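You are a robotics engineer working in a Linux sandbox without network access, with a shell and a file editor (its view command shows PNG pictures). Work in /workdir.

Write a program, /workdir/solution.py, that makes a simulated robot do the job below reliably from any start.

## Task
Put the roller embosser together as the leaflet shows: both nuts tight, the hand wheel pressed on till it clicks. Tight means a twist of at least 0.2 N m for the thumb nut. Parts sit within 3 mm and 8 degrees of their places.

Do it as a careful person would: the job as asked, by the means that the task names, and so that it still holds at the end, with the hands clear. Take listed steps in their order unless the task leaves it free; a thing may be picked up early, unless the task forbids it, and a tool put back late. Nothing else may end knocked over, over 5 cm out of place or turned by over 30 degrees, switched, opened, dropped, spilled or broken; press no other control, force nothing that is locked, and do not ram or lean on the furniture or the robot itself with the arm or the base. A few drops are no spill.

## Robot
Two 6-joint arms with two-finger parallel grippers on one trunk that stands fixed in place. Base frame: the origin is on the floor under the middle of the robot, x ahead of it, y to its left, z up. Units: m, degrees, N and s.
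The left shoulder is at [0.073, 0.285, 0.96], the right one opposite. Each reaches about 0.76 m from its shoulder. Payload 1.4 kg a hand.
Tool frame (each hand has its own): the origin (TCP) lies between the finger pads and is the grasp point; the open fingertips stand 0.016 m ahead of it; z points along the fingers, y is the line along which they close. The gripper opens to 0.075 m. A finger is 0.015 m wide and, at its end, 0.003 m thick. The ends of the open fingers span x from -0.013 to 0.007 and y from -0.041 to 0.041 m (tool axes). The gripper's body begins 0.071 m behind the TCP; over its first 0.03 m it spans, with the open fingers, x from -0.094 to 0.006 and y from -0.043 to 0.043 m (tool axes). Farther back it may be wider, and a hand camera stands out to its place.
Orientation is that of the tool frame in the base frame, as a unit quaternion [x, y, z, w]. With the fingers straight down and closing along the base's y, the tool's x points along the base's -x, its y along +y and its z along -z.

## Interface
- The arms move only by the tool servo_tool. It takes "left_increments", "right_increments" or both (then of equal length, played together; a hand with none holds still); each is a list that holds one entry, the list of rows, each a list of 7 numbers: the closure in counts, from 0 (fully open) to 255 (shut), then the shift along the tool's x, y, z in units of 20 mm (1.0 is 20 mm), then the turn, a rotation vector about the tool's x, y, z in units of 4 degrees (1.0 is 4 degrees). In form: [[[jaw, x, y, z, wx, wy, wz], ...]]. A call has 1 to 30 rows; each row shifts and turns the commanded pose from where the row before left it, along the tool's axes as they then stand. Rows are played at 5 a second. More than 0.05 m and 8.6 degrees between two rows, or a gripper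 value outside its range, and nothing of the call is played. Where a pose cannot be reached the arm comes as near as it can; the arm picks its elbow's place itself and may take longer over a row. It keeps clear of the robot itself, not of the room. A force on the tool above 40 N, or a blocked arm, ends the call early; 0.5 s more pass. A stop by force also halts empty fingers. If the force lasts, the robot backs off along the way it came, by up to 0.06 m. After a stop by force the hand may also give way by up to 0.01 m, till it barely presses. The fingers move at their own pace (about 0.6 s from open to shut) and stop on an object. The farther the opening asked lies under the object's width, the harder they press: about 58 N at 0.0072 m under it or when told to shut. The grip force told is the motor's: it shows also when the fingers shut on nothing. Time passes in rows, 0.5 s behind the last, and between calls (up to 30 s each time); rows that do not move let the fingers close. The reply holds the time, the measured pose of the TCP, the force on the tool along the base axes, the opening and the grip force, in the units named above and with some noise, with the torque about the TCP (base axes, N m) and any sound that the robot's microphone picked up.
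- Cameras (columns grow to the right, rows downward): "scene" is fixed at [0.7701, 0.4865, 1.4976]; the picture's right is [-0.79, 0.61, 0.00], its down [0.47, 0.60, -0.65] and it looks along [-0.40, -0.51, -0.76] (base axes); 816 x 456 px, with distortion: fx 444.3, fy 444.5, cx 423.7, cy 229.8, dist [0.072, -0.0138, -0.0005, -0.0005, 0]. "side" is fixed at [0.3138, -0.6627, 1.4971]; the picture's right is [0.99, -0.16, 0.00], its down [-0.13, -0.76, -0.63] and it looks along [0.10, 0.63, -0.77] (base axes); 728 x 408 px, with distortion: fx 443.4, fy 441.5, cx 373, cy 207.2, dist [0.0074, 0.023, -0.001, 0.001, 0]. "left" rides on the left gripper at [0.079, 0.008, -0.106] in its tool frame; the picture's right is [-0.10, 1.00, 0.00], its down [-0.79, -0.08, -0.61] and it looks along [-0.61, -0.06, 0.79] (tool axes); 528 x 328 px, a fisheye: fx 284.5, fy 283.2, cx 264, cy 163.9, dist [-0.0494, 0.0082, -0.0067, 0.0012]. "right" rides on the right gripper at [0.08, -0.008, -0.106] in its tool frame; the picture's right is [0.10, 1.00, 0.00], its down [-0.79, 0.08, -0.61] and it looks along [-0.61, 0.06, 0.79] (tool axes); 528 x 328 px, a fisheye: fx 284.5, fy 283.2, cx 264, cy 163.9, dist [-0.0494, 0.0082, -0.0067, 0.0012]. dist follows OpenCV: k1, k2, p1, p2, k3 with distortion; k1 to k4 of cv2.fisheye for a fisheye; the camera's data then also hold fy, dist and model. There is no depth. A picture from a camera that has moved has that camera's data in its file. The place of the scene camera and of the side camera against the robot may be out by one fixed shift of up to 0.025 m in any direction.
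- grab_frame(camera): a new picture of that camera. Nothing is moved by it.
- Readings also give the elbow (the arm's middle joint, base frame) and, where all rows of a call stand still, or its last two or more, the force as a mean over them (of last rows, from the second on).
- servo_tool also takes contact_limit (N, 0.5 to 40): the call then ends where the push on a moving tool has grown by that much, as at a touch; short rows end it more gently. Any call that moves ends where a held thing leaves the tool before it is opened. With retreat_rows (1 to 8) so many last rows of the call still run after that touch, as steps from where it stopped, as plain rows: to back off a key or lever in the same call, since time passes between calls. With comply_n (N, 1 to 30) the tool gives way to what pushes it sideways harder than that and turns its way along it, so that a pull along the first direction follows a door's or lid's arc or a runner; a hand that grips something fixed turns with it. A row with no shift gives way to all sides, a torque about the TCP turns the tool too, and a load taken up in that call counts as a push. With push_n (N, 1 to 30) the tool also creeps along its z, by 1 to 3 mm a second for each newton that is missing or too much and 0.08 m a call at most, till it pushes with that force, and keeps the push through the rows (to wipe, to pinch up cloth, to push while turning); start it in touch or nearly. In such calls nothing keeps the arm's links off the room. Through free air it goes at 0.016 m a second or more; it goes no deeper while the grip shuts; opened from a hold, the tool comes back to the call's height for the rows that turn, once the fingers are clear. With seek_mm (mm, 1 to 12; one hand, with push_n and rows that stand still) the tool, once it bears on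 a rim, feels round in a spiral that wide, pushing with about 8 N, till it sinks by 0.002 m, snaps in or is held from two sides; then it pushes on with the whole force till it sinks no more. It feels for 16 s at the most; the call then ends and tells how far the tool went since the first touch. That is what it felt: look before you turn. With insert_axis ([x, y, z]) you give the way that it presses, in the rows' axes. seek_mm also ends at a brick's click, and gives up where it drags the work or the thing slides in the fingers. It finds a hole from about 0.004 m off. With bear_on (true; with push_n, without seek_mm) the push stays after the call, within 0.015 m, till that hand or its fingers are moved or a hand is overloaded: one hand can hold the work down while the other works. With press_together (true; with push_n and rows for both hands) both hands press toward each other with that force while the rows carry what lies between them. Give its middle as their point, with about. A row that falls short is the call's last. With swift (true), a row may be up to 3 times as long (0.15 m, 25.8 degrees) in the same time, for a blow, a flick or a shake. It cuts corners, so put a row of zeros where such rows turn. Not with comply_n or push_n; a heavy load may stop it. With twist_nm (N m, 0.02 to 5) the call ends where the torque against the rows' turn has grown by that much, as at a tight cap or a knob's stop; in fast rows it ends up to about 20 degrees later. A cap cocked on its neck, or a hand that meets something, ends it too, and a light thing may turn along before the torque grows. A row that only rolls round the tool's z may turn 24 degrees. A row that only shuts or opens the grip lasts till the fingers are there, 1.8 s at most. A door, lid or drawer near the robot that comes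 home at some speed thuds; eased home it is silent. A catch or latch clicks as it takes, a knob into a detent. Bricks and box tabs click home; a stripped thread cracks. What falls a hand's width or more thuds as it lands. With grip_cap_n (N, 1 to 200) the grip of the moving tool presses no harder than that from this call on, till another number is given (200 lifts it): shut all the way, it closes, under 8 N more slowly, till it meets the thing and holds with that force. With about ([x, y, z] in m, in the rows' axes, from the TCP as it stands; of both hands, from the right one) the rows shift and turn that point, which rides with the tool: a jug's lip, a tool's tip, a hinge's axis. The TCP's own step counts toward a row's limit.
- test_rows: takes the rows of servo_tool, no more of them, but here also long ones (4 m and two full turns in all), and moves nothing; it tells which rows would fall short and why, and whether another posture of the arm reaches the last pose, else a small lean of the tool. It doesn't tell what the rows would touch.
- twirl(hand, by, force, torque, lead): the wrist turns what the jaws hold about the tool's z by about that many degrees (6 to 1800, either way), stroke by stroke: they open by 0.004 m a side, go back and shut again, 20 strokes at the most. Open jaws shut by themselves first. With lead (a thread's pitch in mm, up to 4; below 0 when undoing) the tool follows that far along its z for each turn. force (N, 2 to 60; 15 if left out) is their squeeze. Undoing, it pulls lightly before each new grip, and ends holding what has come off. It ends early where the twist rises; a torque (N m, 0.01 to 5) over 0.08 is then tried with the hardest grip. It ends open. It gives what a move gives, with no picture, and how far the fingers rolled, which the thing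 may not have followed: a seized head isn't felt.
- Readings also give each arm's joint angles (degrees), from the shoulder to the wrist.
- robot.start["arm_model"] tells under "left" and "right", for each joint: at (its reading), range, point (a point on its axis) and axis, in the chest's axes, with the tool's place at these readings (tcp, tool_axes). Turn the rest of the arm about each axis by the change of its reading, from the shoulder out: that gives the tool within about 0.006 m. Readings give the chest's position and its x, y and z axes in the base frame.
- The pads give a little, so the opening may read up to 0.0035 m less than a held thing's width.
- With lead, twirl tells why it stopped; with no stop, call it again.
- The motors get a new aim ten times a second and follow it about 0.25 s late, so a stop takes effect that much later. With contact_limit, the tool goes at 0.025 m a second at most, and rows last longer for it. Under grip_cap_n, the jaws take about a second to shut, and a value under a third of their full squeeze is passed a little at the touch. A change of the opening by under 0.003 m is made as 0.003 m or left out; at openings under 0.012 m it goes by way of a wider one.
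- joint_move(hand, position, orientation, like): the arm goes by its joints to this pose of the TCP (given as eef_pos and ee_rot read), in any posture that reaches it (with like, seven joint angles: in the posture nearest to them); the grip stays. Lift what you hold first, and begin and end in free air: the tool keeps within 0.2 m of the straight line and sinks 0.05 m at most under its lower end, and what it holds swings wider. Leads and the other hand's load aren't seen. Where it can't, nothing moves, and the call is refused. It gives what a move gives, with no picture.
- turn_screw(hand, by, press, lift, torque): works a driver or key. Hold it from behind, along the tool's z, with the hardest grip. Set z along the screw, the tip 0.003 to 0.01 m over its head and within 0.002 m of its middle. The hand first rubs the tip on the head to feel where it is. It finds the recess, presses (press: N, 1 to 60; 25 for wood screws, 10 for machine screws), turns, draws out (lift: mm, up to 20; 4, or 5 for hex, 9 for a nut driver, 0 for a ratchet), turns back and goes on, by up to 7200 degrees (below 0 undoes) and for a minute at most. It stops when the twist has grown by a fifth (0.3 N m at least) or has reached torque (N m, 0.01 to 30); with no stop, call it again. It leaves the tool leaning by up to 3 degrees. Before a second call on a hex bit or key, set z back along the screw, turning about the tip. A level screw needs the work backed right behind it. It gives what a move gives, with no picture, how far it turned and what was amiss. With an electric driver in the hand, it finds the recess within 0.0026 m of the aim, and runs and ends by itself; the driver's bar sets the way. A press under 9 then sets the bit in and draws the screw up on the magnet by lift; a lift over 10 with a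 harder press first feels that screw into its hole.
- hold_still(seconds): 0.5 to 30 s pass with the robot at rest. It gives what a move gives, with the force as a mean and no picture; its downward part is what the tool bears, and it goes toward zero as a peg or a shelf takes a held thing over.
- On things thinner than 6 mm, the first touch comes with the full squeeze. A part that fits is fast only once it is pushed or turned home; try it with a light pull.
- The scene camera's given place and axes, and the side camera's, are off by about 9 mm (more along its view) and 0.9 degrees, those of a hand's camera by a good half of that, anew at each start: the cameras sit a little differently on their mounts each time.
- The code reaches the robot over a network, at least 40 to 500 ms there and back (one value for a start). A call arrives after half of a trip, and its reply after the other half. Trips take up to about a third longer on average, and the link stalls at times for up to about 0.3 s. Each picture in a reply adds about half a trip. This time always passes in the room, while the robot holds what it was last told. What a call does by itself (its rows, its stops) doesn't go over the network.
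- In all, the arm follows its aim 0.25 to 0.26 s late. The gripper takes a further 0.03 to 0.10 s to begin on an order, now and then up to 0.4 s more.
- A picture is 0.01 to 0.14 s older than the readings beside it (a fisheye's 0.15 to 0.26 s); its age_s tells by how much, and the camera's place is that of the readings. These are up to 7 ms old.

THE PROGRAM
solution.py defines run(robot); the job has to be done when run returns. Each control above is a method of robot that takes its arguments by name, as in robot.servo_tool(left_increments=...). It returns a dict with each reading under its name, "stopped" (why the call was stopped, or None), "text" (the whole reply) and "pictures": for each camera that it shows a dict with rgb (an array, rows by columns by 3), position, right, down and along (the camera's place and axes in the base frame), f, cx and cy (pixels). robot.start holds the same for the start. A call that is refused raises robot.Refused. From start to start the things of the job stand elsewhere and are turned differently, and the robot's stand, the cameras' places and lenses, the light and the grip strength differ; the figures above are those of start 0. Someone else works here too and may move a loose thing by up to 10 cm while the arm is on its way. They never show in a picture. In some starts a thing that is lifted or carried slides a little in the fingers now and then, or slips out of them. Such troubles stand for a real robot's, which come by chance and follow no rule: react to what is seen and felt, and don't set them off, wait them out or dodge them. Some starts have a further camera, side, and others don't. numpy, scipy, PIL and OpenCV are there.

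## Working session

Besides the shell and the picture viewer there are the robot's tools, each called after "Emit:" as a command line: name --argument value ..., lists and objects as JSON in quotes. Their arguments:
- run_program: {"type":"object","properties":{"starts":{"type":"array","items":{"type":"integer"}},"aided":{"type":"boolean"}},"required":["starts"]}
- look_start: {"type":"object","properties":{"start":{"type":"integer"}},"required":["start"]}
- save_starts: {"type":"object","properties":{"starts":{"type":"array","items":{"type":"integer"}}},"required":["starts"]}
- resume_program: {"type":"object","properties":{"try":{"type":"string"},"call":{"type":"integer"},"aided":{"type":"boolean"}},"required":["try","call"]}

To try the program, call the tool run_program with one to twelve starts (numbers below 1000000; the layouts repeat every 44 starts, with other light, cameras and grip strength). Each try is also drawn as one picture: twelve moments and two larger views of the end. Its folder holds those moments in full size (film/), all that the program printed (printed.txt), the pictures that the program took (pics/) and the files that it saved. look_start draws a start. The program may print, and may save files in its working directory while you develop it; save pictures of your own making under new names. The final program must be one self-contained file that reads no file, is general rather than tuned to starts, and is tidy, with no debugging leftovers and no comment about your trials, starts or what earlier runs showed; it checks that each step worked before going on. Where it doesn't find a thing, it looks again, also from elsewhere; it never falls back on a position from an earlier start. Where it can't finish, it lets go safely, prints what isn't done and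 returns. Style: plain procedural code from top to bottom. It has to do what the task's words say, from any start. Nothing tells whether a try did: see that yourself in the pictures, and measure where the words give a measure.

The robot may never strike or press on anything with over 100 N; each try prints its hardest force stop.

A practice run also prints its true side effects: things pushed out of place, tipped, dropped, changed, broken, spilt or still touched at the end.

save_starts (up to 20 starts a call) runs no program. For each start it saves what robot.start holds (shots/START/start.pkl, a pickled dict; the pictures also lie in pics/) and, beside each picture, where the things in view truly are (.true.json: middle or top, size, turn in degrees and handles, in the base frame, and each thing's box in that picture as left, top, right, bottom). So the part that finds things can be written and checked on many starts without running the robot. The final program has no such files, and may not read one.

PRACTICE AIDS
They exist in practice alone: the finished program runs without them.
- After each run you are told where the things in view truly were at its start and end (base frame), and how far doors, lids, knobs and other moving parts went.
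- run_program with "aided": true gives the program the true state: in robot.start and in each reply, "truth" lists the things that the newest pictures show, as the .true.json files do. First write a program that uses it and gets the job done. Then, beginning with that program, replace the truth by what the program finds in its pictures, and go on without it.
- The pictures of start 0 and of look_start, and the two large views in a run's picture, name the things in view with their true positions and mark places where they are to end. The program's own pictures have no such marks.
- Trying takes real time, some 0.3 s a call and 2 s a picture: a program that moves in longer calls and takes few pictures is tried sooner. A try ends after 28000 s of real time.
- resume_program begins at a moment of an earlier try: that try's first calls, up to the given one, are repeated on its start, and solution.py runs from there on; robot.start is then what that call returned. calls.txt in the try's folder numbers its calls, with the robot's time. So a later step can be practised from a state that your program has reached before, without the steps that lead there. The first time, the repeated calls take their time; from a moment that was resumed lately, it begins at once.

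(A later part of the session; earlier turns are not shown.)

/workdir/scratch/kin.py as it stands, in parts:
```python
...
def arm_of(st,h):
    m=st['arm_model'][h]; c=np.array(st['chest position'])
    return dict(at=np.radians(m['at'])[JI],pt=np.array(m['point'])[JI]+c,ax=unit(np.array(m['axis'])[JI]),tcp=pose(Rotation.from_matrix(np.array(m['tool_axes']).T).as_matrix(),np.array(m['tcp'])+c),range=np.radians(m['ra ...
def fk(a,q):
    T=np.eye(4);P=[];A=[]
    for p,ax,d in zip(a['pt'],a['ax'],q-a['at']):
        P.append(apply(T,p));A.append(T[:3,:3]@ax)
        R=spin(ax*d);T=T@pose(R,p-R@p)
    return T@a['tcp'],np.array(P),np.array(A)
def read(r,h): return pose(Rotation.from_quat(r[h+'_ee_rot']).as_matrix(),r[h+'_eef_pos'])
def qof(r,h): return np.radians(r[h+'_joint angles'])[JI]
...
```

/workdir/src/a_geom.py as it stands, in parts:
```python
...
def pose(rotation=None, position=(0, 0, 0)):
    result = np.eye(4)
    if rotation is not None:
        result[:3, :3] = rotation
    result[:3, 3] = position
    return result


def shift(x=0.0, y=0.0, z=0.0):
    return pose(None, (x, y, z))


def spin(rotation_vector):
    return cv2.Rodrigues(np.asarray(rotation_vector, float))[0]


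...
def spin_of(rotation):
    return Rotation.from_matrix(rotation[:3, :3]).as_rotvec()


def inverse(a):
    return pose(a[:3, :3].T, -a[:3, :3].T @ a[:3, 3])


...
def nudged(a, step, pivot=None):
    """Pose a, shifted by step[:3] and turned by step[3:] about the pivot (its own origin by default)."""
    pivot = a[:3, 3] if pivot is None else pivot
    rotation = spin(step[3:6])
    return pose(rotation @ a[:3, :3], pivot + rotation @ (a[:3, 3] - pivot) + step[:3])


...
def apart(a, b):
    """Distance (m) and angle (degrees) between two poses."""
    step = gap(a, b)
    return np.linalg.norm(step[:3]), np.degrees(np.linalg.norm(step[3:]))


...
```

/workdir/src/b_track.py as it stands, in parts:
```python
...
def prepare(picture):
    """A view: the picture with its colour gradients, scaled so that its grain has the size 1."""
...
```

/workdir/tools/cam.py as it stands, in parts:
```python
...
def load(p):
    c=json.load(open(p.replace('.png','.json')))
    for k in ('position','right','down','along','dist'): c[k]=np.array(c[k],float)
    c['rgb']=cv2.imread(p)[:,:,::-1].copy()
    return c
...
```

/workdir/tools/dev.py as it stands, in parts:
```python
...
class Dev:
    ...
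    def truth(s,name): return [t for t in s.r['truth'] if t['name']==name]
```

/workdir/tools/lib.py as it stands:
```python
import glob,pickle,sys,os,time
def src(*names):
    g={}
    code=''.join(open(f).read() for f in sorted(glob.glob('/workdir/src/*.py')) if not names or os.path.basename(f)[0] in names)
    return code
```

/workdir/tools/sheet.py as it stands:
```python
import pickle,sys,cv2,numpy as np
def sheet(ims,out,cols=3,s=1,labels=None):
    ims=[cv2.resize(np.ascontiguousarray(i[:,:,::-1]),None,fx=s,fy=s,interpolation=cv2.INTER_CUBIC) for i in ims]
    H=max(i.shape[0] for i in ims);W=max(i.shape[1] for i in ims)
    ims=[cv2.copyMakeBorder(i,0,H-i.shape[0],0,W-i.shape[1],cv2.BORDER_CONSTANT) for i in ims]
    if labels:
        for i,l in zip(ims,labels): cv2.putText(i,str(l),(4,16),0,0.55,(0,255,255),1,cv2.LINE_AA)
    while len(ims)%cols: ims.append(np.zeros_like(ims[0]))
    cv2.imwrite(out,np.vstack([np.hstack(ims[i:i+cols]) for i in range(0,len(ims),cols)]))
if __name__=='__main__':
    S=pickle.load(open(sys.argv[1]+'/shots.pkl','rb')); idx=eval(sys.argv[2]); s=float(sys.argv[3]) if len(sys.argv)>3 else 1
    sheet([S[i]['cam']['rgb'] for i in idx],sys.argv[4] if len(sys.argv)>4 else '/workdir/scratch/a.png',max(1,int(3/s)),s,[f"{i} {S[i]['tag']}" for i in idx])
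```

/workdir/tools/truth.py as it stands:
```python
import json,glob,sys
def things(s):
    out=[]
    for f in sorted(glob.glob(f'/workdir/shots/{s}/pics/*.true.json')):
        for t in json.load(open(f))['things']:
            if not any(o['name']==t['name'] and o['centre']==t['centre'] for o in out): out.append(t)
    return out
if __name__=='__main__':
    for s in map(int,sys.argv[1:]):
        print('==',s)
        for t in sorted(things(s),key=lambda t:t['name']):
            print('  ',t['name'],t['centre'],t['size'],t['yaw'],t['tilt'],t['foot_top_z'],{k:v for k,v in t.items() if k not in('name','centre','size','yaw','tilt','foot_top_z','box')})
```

```bash
cd /workdir; cat > scratch/k2.py <<'EOF'
import sys; sys.path[:0]=['/workdir/tools','/workdir/scratch']
from kin import *
np.set_printoptions(precision=4)
for k in (0,5,17,30):
    st=pickle.load(open(f'/workdir/shots/{k}/start.pkl','rb'))
    for h in('left','right'):
        a=arm_of(st,h);T,P,A=fk(a,np.radians([0,0,0,0,0,0]))
        print(k,h,(P*1000).round(1).ravel(),(T[:3,3]*1000).round(1),st[h+'_eef_pos'])
print(st.keys()); print(st['arm_model']['left'])
EOF
python scratch/k2.py
python - <<'EOF'
import sys; sys.path[:0]=['/workdir/tools']
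from truth import *
import numpy as np
for s in range(44):
    T=things(s)
    g=lambda n:[t for t in T if t['name']==n]
    w=g('hand wheel')[0];f=g('embosser frame')[0];b=g('top bridge')
    print(s,'mat',np.round(np.array(w['centre'][:2])+[-0.026,0.19],3),'frame',f['centre'][:2],f['yaw'],'bridge',[(x['centre'],x['yaw'],x['tilt']) for x in b],len(T))
EOF
```

```text
0 left [  59.8  299.9  919.2   79.8  299.8  960.1   79.8  299.9 1224.1   19.8  299.8 1469.   -19.8  299.9 1543.    19.7  264.6 1543.1] [  63.7  133.6 1543. ] [0.2734, 0.0101, 0.9787]
0 right [  59.8 -300.1  919.2   79.8 -300.1  960.1   79.8 -300.1 1224.1   19.8 -300.1 1469.   -19.8 -300.1 1543.    19.7 -264.8 1543.1] [  63.8 -133.8 1543. ] [0.2791, -0.2769, 0.978]
5 left [  60.1  300.   919.1   80.2  300.   960.    80.1  300.  1224.    20.1  299.9 1469.   -19.4  300.  1543.1   20.1  264.7 1543. ] [  64.1  133.7 1543. ] [0.3146, 0.1086, 0.9785]
5 right [  60.1 -300.   919.1   80.1 -300.   960.    80.1 -300.  1224.    20.1 -299.9 1469.   -19.3 -300.  1543.    20.2 -264.7 1543. ] [  64.2 -133.7 1543. ] [0.2468, -0.4806, 1.0076]
17 left [  60.1  299.9  919.2   80.1  299.9  960.1   80.1  299.8 1224.2   20.2  299.9 1469.2  -19.3  299.9 1543.2   20.2  264.5 1543.2] [  64.2  133.6 1543.2] [0.2737, 0.0036, 0.9789]
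17 right [  60.1 -300.1  919.2   80.1 -300.1  960.1   80.1 -300.1 1224.1   20.  -300.  1469.1  -19.5 -300.1 1543.    20.  -264.8 1543. ] [  64.  -133.8 1543. ] [0.273, -0.2842, 1.0025]
30 left [  60.2  300.   919.1   80.1  300.   960.    80.2  300.  1224.    20.2  300.  1469.   -19.4  300.  1543.1   20.2  264.7 1543.1] [  64.2  133.7 1543.1] [0.2705, 0.0396, 0.9787]
30 right [  60.2 -300.   919.1   80.2 -299.9  960.    80.2 -299.9 1224.    20.2 -300.  1469.1  -19.4 -300.  1543.    20.2 -264.6 1543. ] [  64.2 -133.7 1543.1] [0.2787, -0.1838, 1.0126]
dict_keys(['stopped', 'text', 'time_s', 'left_eef_pos', 'left_ee_rot', 'left_wrist_force', 'left_wrist_torque', 'left_grip_width', 'left_finger_force', 'left_joint angles', 'left_elbow', 'right_eef_pos', 'right_ee_rot', 'right_wrist_force', 'right_wrist_torque', 'right_grip_width', 'right_finger_force', 'right_joint angles', 'right_elbow', 'chest position', 'chest axes', 'pictures', 'arm_model'])
{'at': [45.71, 20.25, 0.0, 80.93, 78.6, 90.12, 45.58], 'range': [[-148.0, 173.0], [-88.0, 118.0], [0.0, 0.0], [2.0, 175.0], [-88.0, 88.0], [2.0, 178.0], [-118.0, 118.0]], 'point': [[0.06, 0.3, -0.0409], [0.0739, 0.2857, 0.0], [0.0739, 0.2857, 0.0], [0.1378, 0.2203, 0.2477], [0.3137, 0.0399, 0.2591], [0.3415, 0.0114, 0.1852], [0.3141, 0.0397, 0.1498]], 'axis': [[0.0, 0.0, -1.0], [0.7158, 0.6983, 0.0], [0.0, 0.0, 0.0], [0.7158, 0.6983, 0.0], [0.7158, 0.6983, 0.0], [0.6983, -0.7158, 0.0038], [-0.0042, 0.0013, 1.0]], 'slides': [False, False, False, False, False, False, False], 'tcp': [0.2706, 0.0396, 0.0186], 'tool_axes': [[-1.0, 0.0023, -0.0042], [0.0023, 1.0, -0.0013], [0.0042, -0.0013, -1.0]]}
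0 mat [0.5 0. ] frame [0.457, -0.013] -145.0 bridge [([0.637, 0.224, 0.752], 78.0, 0)] 16
1 mat [0.541 0.06 ] frame [0.46, 0.102] -174.0 bridge [([0.645, 0.407, 0.757], 36.0, 8)] 16
2 mat [0.465 0.006] frame [0.443, -0.007] -23.0 bridge [([0.579, 0.272, 0.76], 73.0, 0)] 16
3 mat [ 0.55  -0.048] frame [0.493, -0.046] 129.0 bridge [([0.682, 0.285, 0.752], -72.0, 0)] 16
4 mat [0.45 0.1 ] frame [0.492, 0.115] -167.0 bridge [([0.601, 0.374, 0.752], -174.0, 5)] 16
5 mat [0.45 0.1 ] frame [0.495, 0.091] -90.0 bridge [([0.562, 0.365, 0.752], -173.0, 0)] 16
6 mat [0.441 0.027] frame [0.482, -0.028] 19.0 bridge [([0.59, 0.33, 0.757], -15.0, 9)] 16
7 mat [0.45  0.055] frame [0.394, 0.01] -6.0 bridge [([0.537, 0.378, 0.76], 111.0, 8)] 16
8 mat [ 0.45 -0.05] frame [0.434, -0.051] 36.0 bridge [([0.545, 0.275, 0.76], 78.0, 8)] 16
9 mat [0.515 0.012] frame [0.527, -0.049] 89.0 bridge [([0.647, 0.207, 0.752], -84.0, 0)] 16
10 mat [0.54  0.114] frame [0.474, 0.07] -77.0 bridge [([0.696, 0.396, 0.751], -178.0, 5)] 16
11 mat [0.45 0.05] frame [0.416, 0.004] -173.0 bridge [([0.54, 0.331, 0.758], -117.0, 4)] 16
12 mat [0.547 0.07 ] frame [0.591, 0.019] -80.0 bridge [([0.647, 0.291, 0.758], -128.0, 4)] 16
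13 mat [ 0.451 -0.042] frame [0.389, -0.023] 179.0 bridge [([0.58, 0.264, 0.752], 94.0, 0)] 16
14 mat [0.408 0.127] frame [0.359, 0.111] -159.0 bridge [([0.542, 0.454, 0.759], -154.0, 11)] 16
15 mat [0.45 0.1 ] frame [0.376, 0.057] 111.0 bridge [([0.592, 0.421, 0.752], -115.0, 0)] 16
16 mat [0.35 0.05] frame [0.353, 0.041] 140.0 bridge [([0.43, 0.389, 0.758], -76.0, 8)] 16
17 mat [0.387 0.015] frame [0.44, -0.036] 0.0 bridge [([0.521, 0.324, 0.759], -63.0, 11)] 16
18 mat [0.41  0.125] frame [0.354, 0.09] -79.0 bridge [([0.464, 0.419, 0.758], 83.0, 4)] 16
19 mat [0.35 0.1 ] frame [0.312, 0.071] 82.0 bridge [([0.455, 0.418, 0.76], -44.0, 0)] 16
20 mat [0.34  0.008] frame [0.363, -0.046] 86.0 bridge [([0.433, 0.295, 0.758], 54.0, 4)] 16
21 mat [0.35 0.1 ] frame [0.325, 0.061] -99.0 bridge [([0.476, 0.428, 0.752], -99.0, 0)] 16
22 mat [0.4  0.15] frame [0.344, 0.103] 26.0 bridge [([0.499, 0.445, 0.759], -113.0, 4)] 16
23 mat [0.45 0.1 ] frame [0.405, 0.052] -100.0 bridge [([0.55, 0.44, 0.758], 44.0, 8)] 16
24 mat [ 0.452 -0.045] frame [0.494, -0.027] 141.0 bridge [([0.574, 0.27, 0.758], 168.0, 10)] 16
25 mat [0.35 0.  ] frame [0.397, -0.057] -2.0 bridge [([0.438, 0.291, 0.758], 71.0, 4)] 16
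26 mat [0.442 0.102] frame [0.395, 0.075] 111.0 bridge [([0.555, 0.43, 0.759], -3.0, 21)] 16
27 mat [0.35 0.05] frame [0.283, 0.046] 174.0 bridge [([0.469, 0.335, 0.758], 103.0, 4)] 16
28 mat [ 0.55 -0.05] frame [0.485, -0.078] 9.0 bridge [([0.694, 0.196, 0.753], 84.0, 11)] 16
29 mat [0.523 0.109] frame [0.446, 0.073] 37.0 bridge [([0.656, 0.371, 0.752], 0.0, 0)] 16
30 mat [0.447 0.066] frame [0.385, 0.066] -120.0 bridge [([0.55, 0.29, 0.757], 48.0, 7)] 16
31 mat [0.535 0.025] frame [0.585, 0.082] 165.0 bridge [([0.649, 0.309, 0.752], 16.0, 0)] 16
32 mat [0.35 0.15] frame [0.353, 0.16] -90.0 bridge [([0.451, 0.424, 0.752], 49.0, 0)] 16
33 mat [0.416 0.027] frame [0.351, 0.02] 35.0 bridge [([0.56, 0.344, 0.752], -144.0, 0)] 16
34 mat [0.495 0.019] frame [0.529, -0.029] 19.0 bridge [([0.569, 0.27, 0.76], -89.0, 0)] 16
35 mat [0.503 0.065] frame [0.459, 0.081] -20.0 bridge [([0.647, 0.204, 0.752], -87.0, 0)] 16
36 mat [0.413 0.14 ] frame [0.358, 0.118] -10.0 bridge [([0.494, 0.445, 0.759], 66.0, 4)] 16
37 mat [0.512 0.119] frame [0.489, 0.073] -161.0 bridge [([0.61, 0.36, 0.757], 60.0, 3)] 16
38 mat [0.4 0. ] frame [0.335, 0.022] -23.0 bridge [([0.471, 0.234, 0.76], 90.0, 0)] 16
39 mat [0.55 0.1 ] frame [0.535, 0.085] -124.0 bridge [([0.672, 0.385, 0.752], 1.0, 0)] 16
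40 mat [0.439 0.107] frame [0.378, 0.132] -87.0 bridge [([0.542, 0.384, 0.758], 117.0, 4)] 16
41 mat [0.4 0.1] frame [0.381, 0.056] 151.0 bridge [([0.547, 0.265, 0.752], 95.0, 0)] 16
42 mat [0.4  0.05] frame [0.443, 0.076] -62.0 bridge [([0.529, 0.346, 0.752], 98.0, 0)] 16
43 mat [0.45 0.  ] frame [0.388, -0.015] 83.0 bridge [([0.554, 0.333, 0.759], 40.0, 8)] 16
```

```bash
cd /workdir; python - <<'EOF'
import sys; sys.path[:0]=['/workdir/tools']
from sheet import sheet
import cv2
ims=[cv2.imread(f'shots/{s}/pics/000_right.png')[:,:,::-1] for s in range(0,44,2)]
sheet(ims[:20],'scratch/a.png',4,0.8,list(range(0,40,2)))
EOF
```

```text
(no output)
```

View /workdir/scratch/a.png

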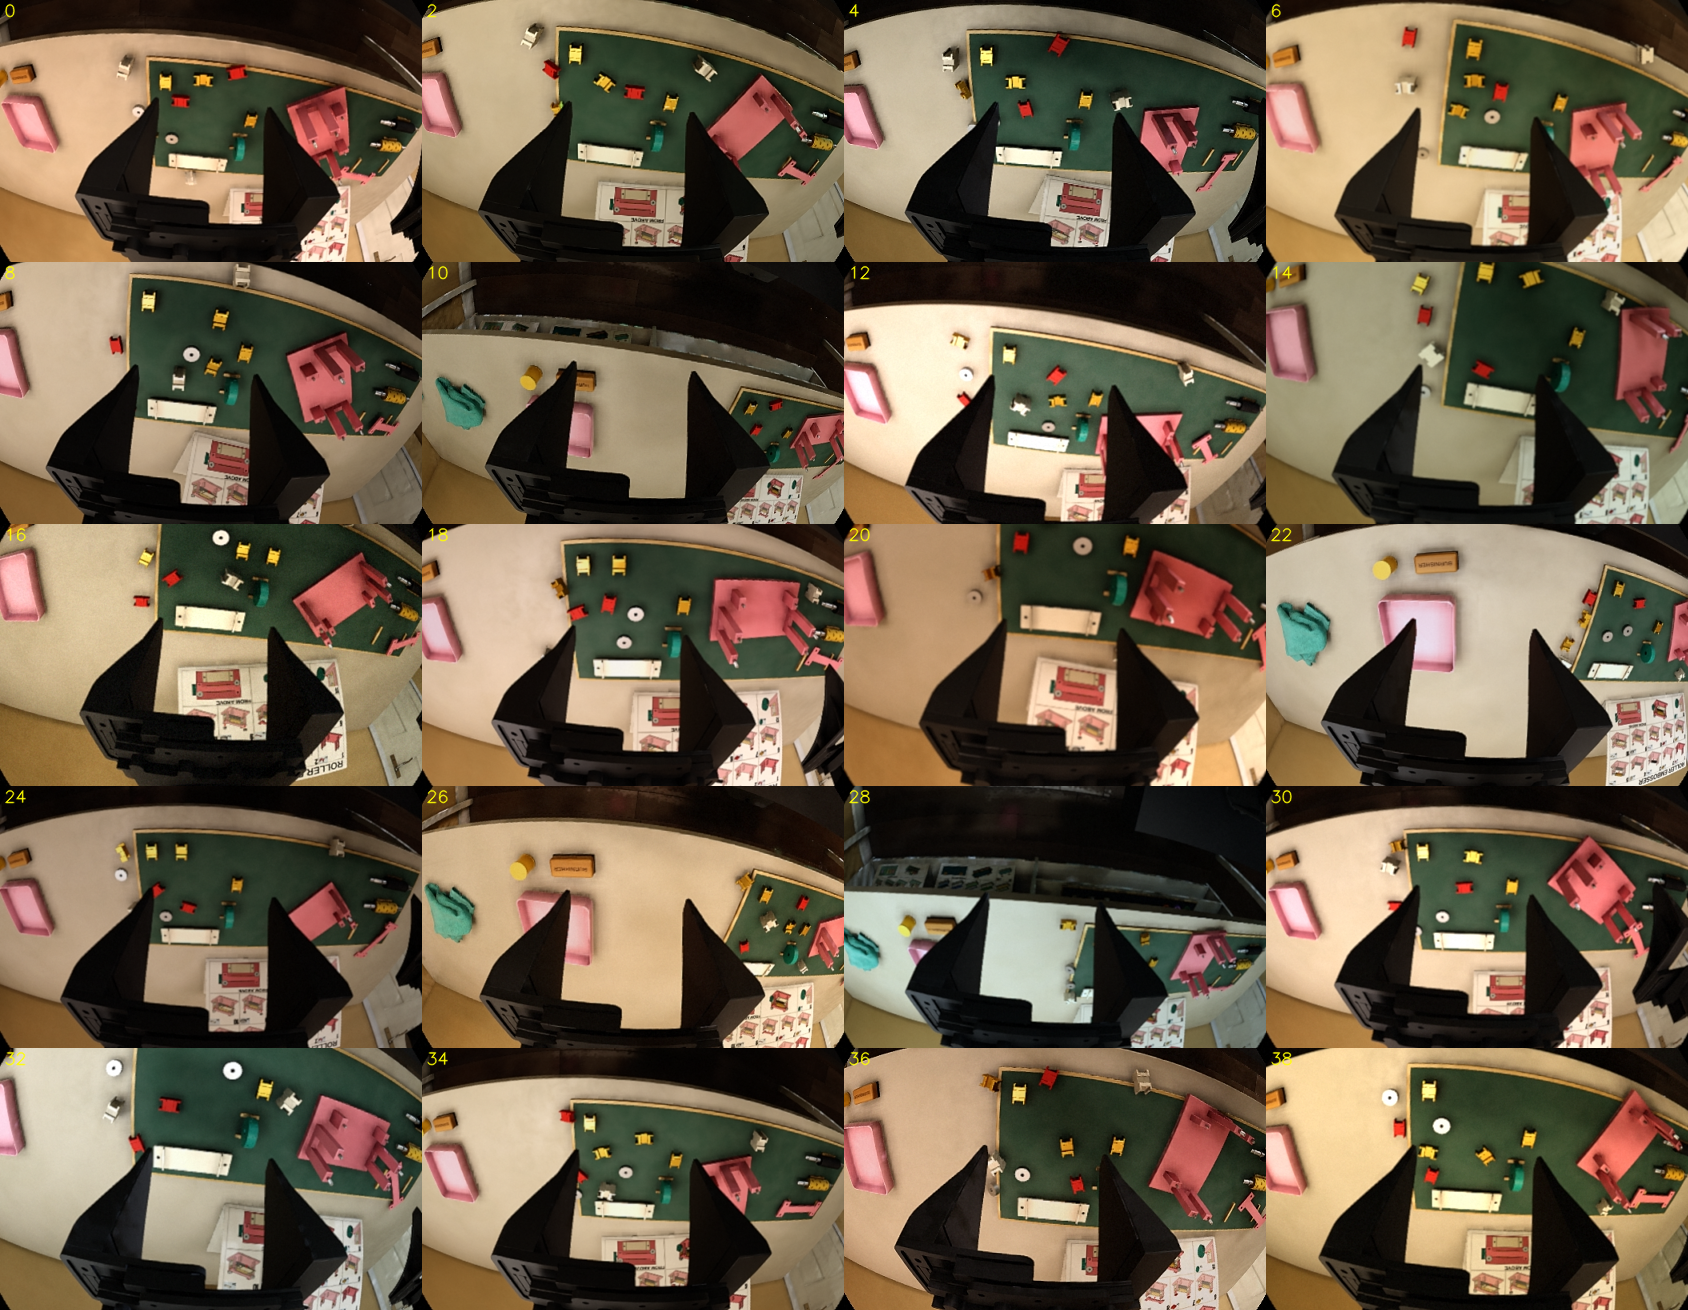

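```bash
cd /workdir; cat > src/c_arm.py <<'EOF'


# ---------------------------------------------------------------- the arms' kinematics

DOWN = np.diag([-1.0, 1.0, -1.0])
SHOULDER_OUT, UPPER_ARM, WRIST = 0.020, 0.264, 0.074
FOREARM, FOREARM_KINK = np.hypot(0.245, 0.060), np.arctan2(0.060, 0.245)
HAND = np.array([0.044, 0.0, 0.1663])
# Joints: swing, shoulder, elbow, wrist pitch, wrist yaw, roll.
JOINT_LOW = np.radians([-110, -40, 36, -84, -80, -114])
JOINT_HIGH = np.radians([110, 110, 168, 84, 80, 114])


def tool_at(arm, joints):
    """Tool poses for joint angles (one set or an array of sets)."""
    swing, shoulder, elbow, pitch, yaw, roll = np.moveaxis(np.asarray(joints, float), -1, 0)
    fore, link = shoulder + elbow - FOREARM_KINK, shoulder + elbow + pitch
    out = SHOULDER_OUT + UPPER_ARM * np.sin(shoulder) + FOREARM * np.sin(fore) + WRIST * np.sin(link)
    up = UPPER_ARM * np.cos(shoulder) + FOREARM * np.cos(fore) + WRIST * np.cos(link)
    rotation = (Rotation.from_euler("ZYX", np.stack([swing, link - np.pi, yaw], -1))
                * Rotation.from_rotvec(-roll[..., None] * Z)).as_matrix() @ DOWN
    tools = np.zeros(np.shape(swing) + (4, 4))
    tools[..., :3, :3], tools[..., 3, 3] = rotation, 1
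    tools[..., :3, 3] = arm["shoulder"] + np.stack([out * np.cos(swing), out * np.sin(swing), up], -1) + rotation @ HAND
    return tools


def joints_at(arm, tools):
    """Joint angles for tool poses; for a pose beyond the reach the elbow's angle goes on falling."""
    rotation = tools[..., :3, :3] @ DOWN
    x, y, up = np.moveaxis(tools[..., :3, 3] - tools[..., :3, :3] @ HAND - arm["shoulder"], -1, 0)
    swing = np.arctan2(y, x)
    cosine, sine = np.cos(swing)[..., None], np.sin(swing)[..., None]
    ahead = cosine * rotation[..., 0, :] + sine * rotation[..., 1, :]
    aside = cosine * rotation[..., 1, :] - sine * rotation[..., 0, :]
    link = np.pi + np.arctan2(ahead[..., 2], rotation[..., 2, 2])
    out, up = np.hypot(x, y) - SHOULDER_OUT - WRIST * np.sin(link), up - WRIST * np.cos(link)
    stretch = (out ** 2 + up ** 2 - UPPER_ARM ** 2 - FOREARM ** 2) / (2 * UPPER_ARM * FOREARM)
    bend = np.arccos(np.clip(stretch, -1, 1))
    shoulder = np.arctan2(out, up) - np.arctan2(FOREARM * np.sin(bend), UPPER_ARM + FOREARM * np.cos(bend))
    elbow = bend + FOREARM_KINK
    return np.stack([swing, shoulder, elbow - 3 * np.maximum(stretch - 1, 0), link - shoulder - elbow,
                     -np.arcsin(np.clip(aside[..., 2], -1, 1)), -np.arctan2(aside[..., 0], aside[..., 1])], -1)


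def true_tool(arm, read, error=None):
    """Where the tool is when it reads so. The error holds six joint offsets and a shift of the whole arm."""
    error = arm["error"] if error is None else error
    return shift(*error[6:9]) @ tool_at(arm, joints_at(arm, read) + error[:6])


def read_joints(arm, tools):
    """The joint angles that bring the tool truly to these poses."""
    return joints_at(arm, shift(*-arm["error"][6:9]) @ tools) - arm["error"][:6]


def joint_room(arm, tools):
    """How far (degrees) the joint nearest to its end is from it, both as read and in truth."""
    both = np.stack([read_joints(arm, tools), joints_at(arm, tools)])
    return np.degrees(np.minimum(both - JOINT_LOW, JOINT_HIGH - both).min((0, -1)))
EOF
cat > scratch/k3.py <<'EOF'
import sys; sys.path[:0]=['/workdir/tools','/workdir/scratch']
from kin import *
exec(src('c'))
S=pickle.load(open('/workdir/runs/007_start0/shots.pkl','rb'))
for s in S[::4]:
    h=s['hand'];arm={'shoulder':np.array([0.0598,0.2999 if h=='left' else -0.3001,0.9601])}
    v=prepare(s['cam']);T=read(s['r'],h);q=joints_at(arm,T);qr=qof(s['r'],h)
    sg=1 if h=='right' else -1
    print(h,np.degrees(q),np.degrees(qr),gap(T,tool_at(arm,q))*1000)
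EOF
python scratch/k3.py
```

```text
right [31.19 54.4  37.44 88.2   0.16 31.18] [31.2 54.3 37.5 88.2 89.9 31.3] [ 0. -0.  0. -0.  0. -0.]
right [ 39.87  58.8   31.08  88.04   0.64 -67.94] [ 39.8  58.5  31.6  87.8  89.3 -68. ] [-0.  0.  0.  0. -0. -0.]
right [31.4  57.2  34.42 88.34  0.16 86.07] [31.4 57.1 34.5 88.4 89.8 86.1] [-0.  0. -0.  0. -0. -0.]
right [36.73 58.97 31.35 87.55 -8.75 81.77] [36.8 58.5 32.2 87.1 98.8 81.9] [-0.  0.  0.  0. -0. -0.]
right [  43.13   27.98   89.65   60.76   -0.22 -117.76] [  43.2   27.9   89.7   60.7   90.3 -117.8] [-0. -0.  0. -0.  0. -0.]
right [  2.34  22.15 121.74  25.52 -10.98  46.27] [  2.3  22.1 121.8  25.6 101.   46.3] [ 0.  0.  0. -0.  0.  0.]
right [-13.64  23.78 119.65  28.43  12.77 -57.68] [-13.7  23.8 119.6  28.5  77.2 -57.6] [ 0. -0.  0. -0. -0.  0.]
right [-7.09 59.8  55.57 63.33 -0.19 -7.09] [-7.1 59.9 55.4 63.5 90.1 -7.1] [0. 0. 0. 0. 0. 0.]
right [-9.76 46.73 80.49 48.95 -9.23 69.75] [-9.8 46.7 80.5 49.  99.1 69.6] [ 0. -0.  0. -0. -0. -0.]
right [ 19.45  49.27  70.26  59.52  -0.26 -60.33] [ 19.5  49.3  70.1  59.7  90.2 -60.3] [-0. -0.  0. -0.  0.  0.]
right [  4.29  69.23  31.13  67.96 -11.02  48.05] [  4.3  69.2  31.2  68.  101.   48.1] [-0.  0.  0.  0. -0. -0.]
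left [-17.39  33.21  90.56  51.99   8.56 -61.77] [17.4 33.1 90.7 51.9 98.6 61.8] [ 0.  0. -0. -0. -0.  0.]
left [  5.32  34.25  96.37  42.09   6.51 -38.75] [-5.3 34.2 96.4 42.1 96.6 38.7] [ 0. -0. -0.  0. -0.  0.]
left [-3.02 78.21 13.73 85.16  1.13 -9.64] [ 3.  78.  14.2 84.9 91.1  9.6] [ 0.09 -0.    0.12 -0.03 -0.59 -0.  ]
left [  0.07  -1.31 107.28  60.02   0.31   0.22] [  0.   -1.3 107.2  60.1  90.4  -0.2] [-0. -0. -0. -0.  0.  0.]
```

```bash
cd /workdir; cat > tools/dev2.py <<'EOF'
import sys; sys.path.insert(0,'/workdir/tools')
from lib import *
exec(src('a','b','c'))
np.set_printoptions(suppress=True,precision=2,linewidth=200)
def read(r,h): return pose(Rotation.from_quat(r[h+'_ee_rot']).as_matrix(),r[h+'_eef_pos'])
def rows_of(poses,jaw):
    out=[]
    for a,b in zip(poses[:-1],poses[1:]):
        d=inverse(a)@b; out.append([float(jaw),*map(float,d[:3,3]/0.02),*map(float,np.degrees(spin_of(d))/4)])
    return out
class Dev:
    def __init__(s,robot):
        s.robot=robot; s.r=robot.start; s.cmd={h:read(s.r,h) for h in('left','right')}; s.jaw={'left':0,'right':0}; s.shots=[]
        s.arm={h:{'shoulder':np.array([0.06,y,0.96]),'error':np.zeros(15)} for h,y in(('left',.3),('right',-.3))}
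    def play(s,h,P,**kw):
        rows=rows_of([s.cmd[h]]+list(P),s.jaw[h])
        while rows:
            s.r=s.robot.servo_tool(**{h+'_increments':[rows[:30]]},**kw); rows=rows[30:]
            if s.r['stopped'] or 'out of reach' in s.r['text']:
                print('STOP',h,s.r['stopped'],[l for l in s.r['text'].split('\n') if 'reach' in l]); s.cmd[h]=read(s.r,h); return False
        s.cmd[h]=P[-1]; return True
    def jgo(s,h,q,jaw=None,**kw):
        if jaw is not None: s.jaw[h]=jaw
        a=s.arm[h];q0=joints_at(a,s.cmd[h]);q=np.radians(q) if np.ndim(q)==1 else joints_at(a,q)
        for n in range(1,200):
            P=tool_at(a,q0+(q-q0)*np.linspace(0,1,n+1)[:,None])
            if all(apart(x,y)[0]<0.04 and apart(x,y)[1]<8 for x,y in zip(P[:-1],P[1:])): break
        return s.play(h,list(P[1:]),**kw)
    def go(s,h,T,jaw=None,v=0.03,w=7,**kw):
        if jaw is not None: s.jaw[h]=jaw
        d,an=apart(s.cmd[h],T);n=int(max(1,np.ceil(d/v),np.ceil(an/w)));g=gap(s.cmd[h],T)
        return s.play(h,[nudged(s.cmd[h],g*(i+1)/n) for i in range(n)],**kw)
    def shot(s,h,tag=''):
        s.r=s.robot.hold_still(seconds=0.5)
        g=s.robot.grab_frame(camera=h)
        c=g['pictures'][h]
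        s.shots.append(dict(tag=tag,hand=h,cam=c,r={k:v for k,v in s.r.items() if k!='pictures'},truth=g.get('truth'),cmd=s.cmd.get(h)))
        return c
    def save(s): pickle.dump(s.shots,open('shots.pkl','wb'))
    def truth(s,name): return [t for t in s.r['truth'] if t['name']==name]
def ori(yaw=0,pitch=0,roll=0): return Rotation.from_euler('ZYX',[yaw,pitch,roll],degrees=True).as_matrix()@DOWN
EOF
cat > solution.py <<'EOF'
import sys; sys.path.insert(0,'/workdir/tools')
from dev2 import *
def run(robot):
    t0=time.time()
    d=Dev(robot)
    F=np.array(d.truth('embosser frame')[0]['centre'])
    d.jgo('left',[40,-5,90,80,0,0],255)
    rng=np.random.default_rng(1)
    for h,s in(('right',1),('left',-1)):
        for sw,low in((-20,1),(-20,0),(10,0),(10,1),(40,1),(40,0)):
            d.jgo(h,[s*sw,0,108,80,0,s*sw*0.5] if low else [s*sw,0,82,80,0,s*sw*0.5],255);d.shot(h,'survey')
        n=0
        while n<6:
            R=ori(rng.uniform(-130,130),0);R=spin([*rng.uniform(-.6,.6,2),0])@R
            dirn=R@np.array([-np.sin(.35),0,np.cos(.35)])
            T=pose(R,F-rng.uniform(0.18,0.25)*dirn-R@np.array([0.08,0,-0.106]))
            if T[2,3]<0.915 or joint_room(d.arm[h],T)<3 or T[2,2]>-0.8: continue
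            q0=joints_at(d.arm[h],d.cmd[h]);q1=joints_at(d.arm[h],T)
            if tool_at(d.arm[h],q0+(q1-q0)*np.linspace(0,1,10)[:,None])[:,2,3].min()<0.9: continue
            d.jgo(h,T,[255,170,85,0,128,200][n]);d.shot(h,'frame');n+=1
        d.jgo(h,[s*40,0,90,80,0,0]);d.jgo(h,[-s*40,0,90,80,0,0])
    d.save();print('real',t0,time.time()-t0,'sim',d.r['time_s'])
EOF
```

```text
(no output)
```

Emit:
run_program --starts '[10,14,16,20,26,28]' --aided true

```text
start 10: the program ran to its end; ended at 105 s after 77 calls; force stops 0; side effects: none; picture: runs/008_start10/film.png
truly, at the start (base frame, m): embosser frame middle [0.474, 0.07, 0.805], turned -77.0 degrees; half bearing middle [0.527, -0.304, 0.747], turned 133.0 degrees; double bearing middle [0.399, 0.213, 0.764], turned 0.0 degrees; half bearing middle [0.432, -0.23, 0.756], turned -89.0 degrees; spring pad middle [0.413, -0.167, 0.755], turned 32.0 degrees; half bearing middle [0.566, -0.236, 0.756], turned -39.0 degrees; double bearing middle [0.642, -0.268, 0.76], turned -174.0 degrees; half bearing middle [0.496, -0.067, 0.756], turned -89.0 degrees; spring pad middle [0.497, -0.175, 0.755], turned -89.0 degrees; rubber roller middle [0.439, 0.353, 0.764], turned 1.0 degrees; flower roller middle [0.516, 0.363, 0.764], turned -179.0 degrees; top bridge middle [0.696, 0.396, 0.751], turned -178.0 degrees; feed plate middle [0.641, -0.156, 0.762], turned -89.0 degrees; thumb nut middle [0.586, -0.132, 0.754], turned -78.0 degrees; thumb nut middle [0.474, -0.308, 0.745], turned 119.0 degrees; hand wheel middle [0.566, -0.076, 0.773], turned -179.0 degrees
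truly, at the end (base frame, m): embosser frame middle [0.474, 0.07, 0.805], turned -77.0 degrees; half bearing middle [0.527, -0.304, 0.747], turned 133.0 degrees; double bearing middle [0.399, 0.213, 0.764], turned 0.0 degrees; half bearing middle [0.432, -0.23, 0.756], turned -89.0 degrees; spring pad middle [0.413, -0.167, 0.755], turned 32.0 degrees; half bearing middle [0.566, -0.236, 0.756], turned -39.0 degrees; double bearing middle [0.642, -0.268, 0.76], turned -174.0 degrees; half bearing middle [0.496, -0.067, 0.756], turned -89.0 degrees; spring pad middle [0.497, -0.175, 0.755], turned -89.0 degrees; rubber roller middle [0.439, 0.353, 0.764], turned 1.0 degrees; flower roller middle [0.516, 0.363, 0.764], turned -179.0 degrees; top bridge middle [0.696, 0.396, 0.751], turned -178.0 degrees; feed plate middle [0.641, -0.156, 0.762], turned -89.0 degrees; thumb nut middle [0.586, -0.132, 0.754], turned -78.0 degrees; thumb nut middle [0.474, -0.308, 0.745], turned 119.0 degrees; hand wheel middle [0.566, -0.076, 0.773], turned -179.0 degrees
real 1798159276.4491239 152.62940764427185 sim 104.6

start 14: the program ran to its end; ended at 127 s after 77 calls; force stops 0; side effects: none; picture: runs/008_start14/film.png
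truly, at the start (base frame, m): embosser frame middle [0.359, 0.111, 0.805], turned -159.0 degrees; half bearing middle [0.29, -0.144, 0.756], turned -148.0 degrees; double bearing middle [0.288, -0.006, 0.764], turned 80.0 degrees; half bearing middle [0.292, -0.209, 0.756], turned -93.0 degrees; spring pad middle [0.372, -0.293, 0.746], turned 83.0 degrees; half bearing middle [0.321, -0.304, 0.747], turned 70.0 degrees; double bearing middle [0.438, -0.277, 0.749], turned 137.0 degrees; half bearing middle [0.365, -0.05, 0.756], turned -93.0 degrees; spring pad middle [0.451, -0.19, 0.755], turned -22.0 degrees; rubber roller middle [0.332, 0.372, 0.764], turned -3.0 degrees; flower roller middle [0.408, 0.379, 0.764], turned 177.0 degrees; top bridge middle [0.542, 0.454, 0.759], turned -154.0 degrees; feed plate middle [0.505, -0.146, 0.762], turned -93.0 degrees; thumb nut middle [0.519, -0.291, 0.745], turned 160.0 degrees; thumb nut middle [0.257, -0.306, 0.745], turned 35.0 degrees; hand wheel middle [0.434, -0.063, 0.773], turned 177.0 degrees
truly, at the end (base frame, m): embosser frame middle [0.359, 0.111, 0.805], turned -159.0 degrees; half bearing middle [0.29, -0.144, 0.756], turned -148.0 degrees; double bearing middle [0.288, -0.006, 0.764], turned 80.0 degrees; half bearing middle [0.292, -0.209, 0.756], turned -93.0 degrees; spring pad middle [0.372, -0.293, 0.746], turned 83.0 degrees; half bearing middle [0.321, -0.304, 0.747], turned 70.0 degrees; double bearing middle [0.438, -0.277, 0.749], turned 137.0 degrees; half bearing middle [0.365, -0.05, 0.756], turned -93.0 degrees; spring pad middle [0.451, -0.19, 0.755], turned -22.0 degrees; rubber roller middle [0.332, 0.372, 0.764], turned -3.0 degrees; flower roller middle [0.408, 0.379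, 0.764], turned 177.0 degrees; top bridge middle [0.542, 0.454, 0.759], turned -154.0 degrees; feed plate middle [0.505, -0.146, 0.762], turned -93.0 degrees; thumb nut middle [0.519, -0.291, 0.745], turned 160.0 degrees; thumb nut middle [0.257, -0.306, 0.745], turned 35.0 degrees; hand wheel middle [0.434, -0.063, 0.773], turned 177.0 degrees
real 1798159316.8199472 147.75559496879578 sim 126.3

start 16: the program ran to its end; ended at 99 s after 77 calls; force stops 0; side effects: none; picture: runs/008_start16/film.png
truly, at the start (base frame, m): embosser frame middle [0.353, 0.041, 0.805], turned 140.0 degrees; half bearing middle [0.306, -0.184, 0.756], turned -90.0 degrees; double bearing middle [0.185, -0.004, 0.76], turned -119.0 degrees; half bearing middle [0.24, -0.292, 0.756], turned -90.0 degrees; spring pad middle [0.373, -0.297, 0.755], turned 41.0 degrees; half bearing middle [0.339, -0.347, 0.747], turned 66.0 degrees; double bearing middle [0.36, -0.194, 0.764], turned -21.0 degrees; half bearing middle [0.306, -0.13, 0.756], turned -90.0 degrees; spring pad middle [0.43, -0.356, 0.746], turned 179.0 degrees; rubber roller middle [0.254, 0.29, 0.764], turned 0.0 degrees; flower roller middle [0.331, 0.3, 0.764], turned -180.0 degrees; top bridge middle [0.43, 0.389, 0.758], turned -76.0 degrees; feed plate middle [0.45, -0.22, 0.762], turned -90.0 degrees; thumb nut middle [0.289, -0.224, 0.754], turned 175.0 degrees; thumb nut middle [0.23, -0.362, 0.745], turned -121.0 degrees; hand wheel middle [0.376, -0.14, 0.773], turned -180.0 degrees
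truly, at the end (base frame, m): embosser frame middle [0.353, 0.041, 0.805], turned 140.0 degrees; half bearing middle [0.306, -0.184, 0.756], turned -90.0 degrees; double bearing middle [0.185, -0.004, 0.76], turned -119.0 degrees; half bearing middle [0.24, -0.292, 0.756], turned -90.0 degrees; spring pad middle [0.373, -0.297, 0.755], turned 41.0 degrees; half bearing middle [0.339, -0.347, 0.747], turned 66.0 degrees; double bearing middle [0.36, -0.194, 0.764], turned -21.0 degrees; half bearing middle [0.306, -0.13, 0.756], turned -90.0 degrees; spring pad middle [0.43, -0.356, 0.746], turned 179.0 degrees; rubber roller middle [0.254, 0.29, 0.764], turned 0.0 degrees; flower roller middle [0.331, 0.3, 0.764], turned -180.0 degrees; top bridge middle [0.43, 0.389, 0.758], turned -76.0 degrees; feed plate middle [0.45, -0.22, 0.762], turned -90.0 degrees; thumb nut middle [0.289, -0.224, 0.754], turned 175.0 degrees; thumb nut middle [0.23, -0.362, 0.745], turned -121.0 degrees; hand wheel middle [0.376, -0.14, 0.773], turned -180.0 degrees
real 1798159323.447449 128.54412293434143 sim 99.0

start 20: the program ran to its end; ended at 87 s after 77 calls; force stops 0; side effects: none; picture: runs/008_start20/film.png
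truly, at the start (base frame, m): embosser frame middle [0.363, -0.046, 0.805], turned 86.0 degrees; half bearing middle [0.209, -0.283, 0.756], turned 69.0 degrees; double bearing middle [0.498, -0.138, 0.76], turned 74.0 degrees; half bearing middle [0.231, -0.335, 0.756], turned -90.0 degrees; spring pad middle [0.312, -0.332, 0.755], turned -94.0 degrees; half bearing middle [0.366, -0.378, 0.754], turned -158.0 degrees; double bearing middle [0.26, -0.3, 0.764], turned -95.0 degrees; half bearing middle [0.296, -0.173, 0.756], turned -90.0 degrees; spring pad middle [0.256, -0.41, 0.746], turned 53.0 degrees; rubber roller middle [0.242, 0.247, 0.764], turned 0.0 degrees; flower roller middle [0.318, 0.257, 0.764], turned -180.0 degrees; top bridge middle [0.433, 0.295, 0.758], turned 54.0 degrees; feed plate middle [0.441, -0.262, 0.762], turned -90.0 degrees; thumb nut middle [0.309, -0.243, 0.754], turned 63.0 degrees; thumb nut middle [0.414, -0.413, 0.745], turned 86.0 degrees; hand wheel middle [0.366, -0.182, 0.773], turned -180.0 degrees
truly, at the end (base frame, m): embosser frame middle [0.363, -0.046, 0.805], turned 86.0 degrees; half bearing middle [0.209, -0.283, 0.756], turned 69.0 degrees; double bearing middle [0.498, -0.138, 0.76], turned 74.0 degrees; half bearing middle [0.231, -0.335, 0.756], turned -90.0 degrees; spring pad middle [0.312, -0.332, 0.755], turned -94.0 degrees; half bearing middle [0.366, -0.378, 0.754], turned -158.0 degrees; double bearing middle [0.26, -0.3, 0.764], turned -95.0 degrees; half bearing middle [0.296, -0.173, 0.756], turned -90.0 degrees; spring pad middle [0.256, -0.41, 0.746], turned 53.0 degrees; rubber roller middle [0.242, 0.247, 0.764], turned 0.0 degrees; flower roller middle [0.318, 0.257, 0.764],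 turned -180.0 degrees; top bridge middle [0.433, 0.295, 0.758], turned 54.0 degrees; feed plate middle [0.441, -0.262, 0.762], turned -90.0 degrees; thumb nut middle [0.309, -0.243, 0.754], turned 63.0 degrees; thumb nut middle [0.414, -0.413, 0.745], turned 86.0 degrees; hand wheel middle [0.366, -0.182, 0.773], turned -180.0 degrees
real 1798159276.7677 131.77465796470642 sim 86.7

start 26: the program ran to its end; ended at 103 s after 77 calls; force stops 0; side effects: none; picture: runs/008_start26/film.png
truly, at the start (base frame, m): embosser frame middle [0.395, 0.075, 0.805], turned 111.0 degrees; half bearing middle [0.399, -0.132, 0.756], turned -90.0 degrees; double bearing middle [0.52, 0.009, 0.764], turned -29.0 degrees; half bearing middle [0.333, -0.24, 0.756], turned -90.0 degrees; spring pad middle [0.333, -0.132, 0.755], turned -90.0 degrees; half bearing middle [0.319, -0.29, 0.752], turned -125.0 degrees; double bearing middle [0.387, -0.207, 0.764], turned 48.0 degrees; half bearing middle [0.398, -0.078, 0.756], turned -90.0 degrees; spring pad middle [0.471, -0.226, 0.755], turned 119.0 degrees; rubber roller middle [0.345, 0.342, 0.764], turned 0.0 degrees; flower roller middle [0.422, 0.352, 0.764], turned -180.0 degrees; top bridge middle [0.555, 0.43, 0.759], turned -3.0 degrees; feed plate middle [0.543, -0.167, 0.762], turned -90.0 degrees; thumb nut middle [0.501, -0.274, 0.754], turned -52.0 degrees; thumb nut middle [0.557, -0.29, 0.749], turned 0.0 degrees; hand wheel middle [0.468, -0.088, 0.773], turned -180.0 degrees
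truly, at the end (base frame, m): embosser frame middle [0.395, 0.075, 0.805], turned 111.0 degrees; half bearing middle [0.399, -0.132, 0.756], turned -90.0 degrees; double bearing middle [0.52, 0.009, 0.764], turned -29.0 degrees; half bearing middle [0.333, -0.24, 0.756], turned -90.0 degrees; spring pad middle [0.333, -0.132, 0.755], turned -90.0 degrees; half bearing middle [0.319, -0.29, 0.752], turned -125.0 degrees; double bearing middle [0.387, -0.207, 0.764], turned 48.0 degrees; half bearing middle [0.398, -0.078, 0.756], turned -90.0 degrees; spring pad middle [0.471, -0.226, 0.755], turned 119.0 degrees; rubber roller middle [0.345, 0.342, 0.764], turned 0.0 degrees; flower roller middle [0.422, 0.352, 0.764], turned -180.0 degrees; top bridge middle [0.555, 0.43, 0.759], turned -3.0 degrees; feed plate middle [0.543, -0.167, 0.762], turned -90.0 degrees; thumb nut middle [0.501, -0.274, 0.754], turned -52.0 degrees; thumb nut middle [0.557, -0.29, 0.749], turned 0.0 degrees; hand wheel middle [0.468, -0.088, 0.773], turned -180.0 degrees
real 1798159276.2703738 151.20162296295166 sim 103.2

start 28: the program ran to its end; ended at 114 s after 77 calls; force stops 0; side effects: none; picture: runs/008_start28/film.png
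truly, at the start (base frame, m): embosser frame middle [0.485, -0.078, 0.805], turned 9.0 degrees; half bearing middle [0.424, -0.288, 0.756], turned -67.0 degrees; double bearing middle [0.674, -0.104, 0.764], turned -2.0 degrees; half bearing middle [0.44, -0.392, 0.756], turned -90.0 degrees; spring pad middle [0.521, -0.337, 0.755], turned 149.0 degrees; half bearing middle [0.405, -0.464, 0.747], turned 0.0 degrees; double bearing middle [0.67, -0.418, 0.764], turned -150.0 degrees; half bearing middle [0.506, -0.23, 0.756], turned -90.0 degrees; spring pad middle [0.573, -0.357, 0.755], turned 100.0 degrees; rubber roller middle [0.454, 0.19, 0.764], turned 0.0 degrees; flower roller middle [0.531, 0.2, 0.764], turned -180.0 degrees; top bridge middle [0.694, 0.196, 0.753], turned 84.0 degrees; feed plate middle [0.65, -0.32, 0.762], turned -90.0 degrees; thumb nut middle [0.549, -0.437, 0.751], turned -132.0 degrees; thumb nut middle [0.617, -0.426, 0.754], turned -104.0 degrees; hand wheel middle [0.576, -0.24, 0.773], turned -180.0 degrees
truly, at the end (base frame, m): embosser frame middle [0.485, -0.078, 0.805], turned 9.0 degrees; half bearing middle [0.424, -0.288, 0.756], turned -67.0 degrees; double bearing middle [0.674, -0.104, 0.764], turned -2.0 degrees; half bearing middle [0.44, -0.392, 0.756], turned -90.0 degrees; spring pad middle [0.521, -0.337, 0.755], turned 149.0 degrees; half bearing middle [0.405, -0.464, 0.747], turned 0.0 degrees; double bearing middle [0.67, -0.418, 0.764], turned -150.0 degrees; half bearing middle [0.506, -0.23, 0.756], turned -90.0 degrees; spring pad middle [0.573, -0.357, 0.755], turned 100.0 degrees; rubber roller middle [0.454, 0.19, 0.764], turned 0.0 degrees; flower roller middle [0.531, 0.2, 0.764], turned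 -180.0 degrees; top bridge middle [0.694, 0.196, 0.753], turned 84.0 degrees; feed plate middle [0.65, -0.32, 0.762], turned -90.0 degrees; thumb nut middle [0.549, -0.437, 0.751], turned -132.0 degrees; thumb nut middle [0.617, -0.426, 0.754], turned -104.0 degrees; hand wheel middle [0.576, -0.24, 0.773], turned -180.0 degrees
real 1798159272.0228772 154.33458709716797 sim 113.8
```

```bash
cd /workdir; ls runs; cat runs/0{08,09,1?}*/printed.txt
```

```text
002_start1
005_start19
006_start0
007_start0
008_start10
008_start14
008_start16
008_start20
008_start26
008_start28
real 1798159276.4491239 152.62940764427185 sim 104.6
real 1798159316.8199472 147.75559496879578 sim 126.3
real 1798159323.447449 128.54412293434143 sim 99.0
real 1798159276.7677 131.77465796470642 sim 86.7
real 1798159276.2703738 151.20162296295166 sim 103.2
real 1798159272.0228772 154.33458709716797 sim 113.8cat: 'runs/009*/printed.txt': No such file or directory
cat: 'runs/01?*/printed.txt': No such file or directory
```

```bash
cd /workdir; python tools/sheet.py runs/008_start28 "[0,1,2,3,4,5,12,13,14,15,16,17]" 1 scratch/a.png; python - <<'EOF'
import pickle,sys,cv2,numpy as np
sys.path[:0]=['/workdir/tools']
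from sheet import sheet
S=pickle.load(open('runs/008_start14/shots.pkl','rb'))
ims=[(255*(S[i]['cam']['rgb'][90:,60:470]/255)**0.45).astype(np.uint8) for i in (6,7,8,9)]
sheet(ims,'scratch/b.png',2,2)
C,O,PAR=pickle.load(open('/workdir/scratch/ba3.pkl','rb'))
for k in PAR: print(k,{a:round(float(b),2) for a,b in PAR[k].items()})
EOF
```

```text
frame {'base': 10.9, 'px': 80.16, 'pw': 12.15, 'ay': 17.63, 'gap': 22.58, 'out': 30.12, 'sill': 23.0, 'top': 93.16, 'sy': 20.94, 'stud': 111.41, 'pin': 102.1, 'sr': 2.82, 'pr': 2.39, 'fx': 58.25, 'fw': 11.51, 'fy': -34.38, 'fl': 22.49, 'ftop': 46.27, 'fpin': 54.04, 'fr': 2.01}
mat {'W': 149.28, 'L': 379.4, 'h': 1.0, 'b': 6.06}
half {'w': 9.56, 'g': 5.42, 'c': 11.02, 'fi': 6.64, 'l': 15.86, 'h': 12.73, 'd': 4.92}
double {'w': 9.47, 'g': 5.44, 'c': 10.99, 'fi': 6.57, 'l': 15.77, 'h': 29.4, 'd': 4.86}
pad {'w': 9.61, 'g': 5.5, 'c': 11.08, 'fi': 6.6, 'l': 15.82, 'h': 11.0}
rubber {'e': 91.88, 'sr': 4.84, 'bl': 49.46, 'br': 14.73, 'cx': 67.7, 'cw': 4.41, 'cr': 7.1, 'e2': 96.3, 'e3': 110.57, 'tr': 3.65}
flower {'e': 91.95, 'sr': 4.74, 'bl': 49.37, 'br': 15.36, 'cx': 67.79, 'cw': 4.54, 'cr': 7.2}
bridge {'i': 67.72, 'w': 12.07, 'L': 92.15, 'W': 30.03, 'hx': 79.87, 'hy': 20.94, 'hr': 2.86}
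feed {'L': 66.36, 'W': 22.2, 't': -1.78, 'r0': 47.02, 'r1': 49.87, 'hx': 57.96, 'hy': -0.04, 'hr': 2.49}
nut {'r': 13.22, 'h': 9.64, 'hr': 2.58}
wheel {'r': 23.71, 'h': 14.42, 'hr': 4.03}
```

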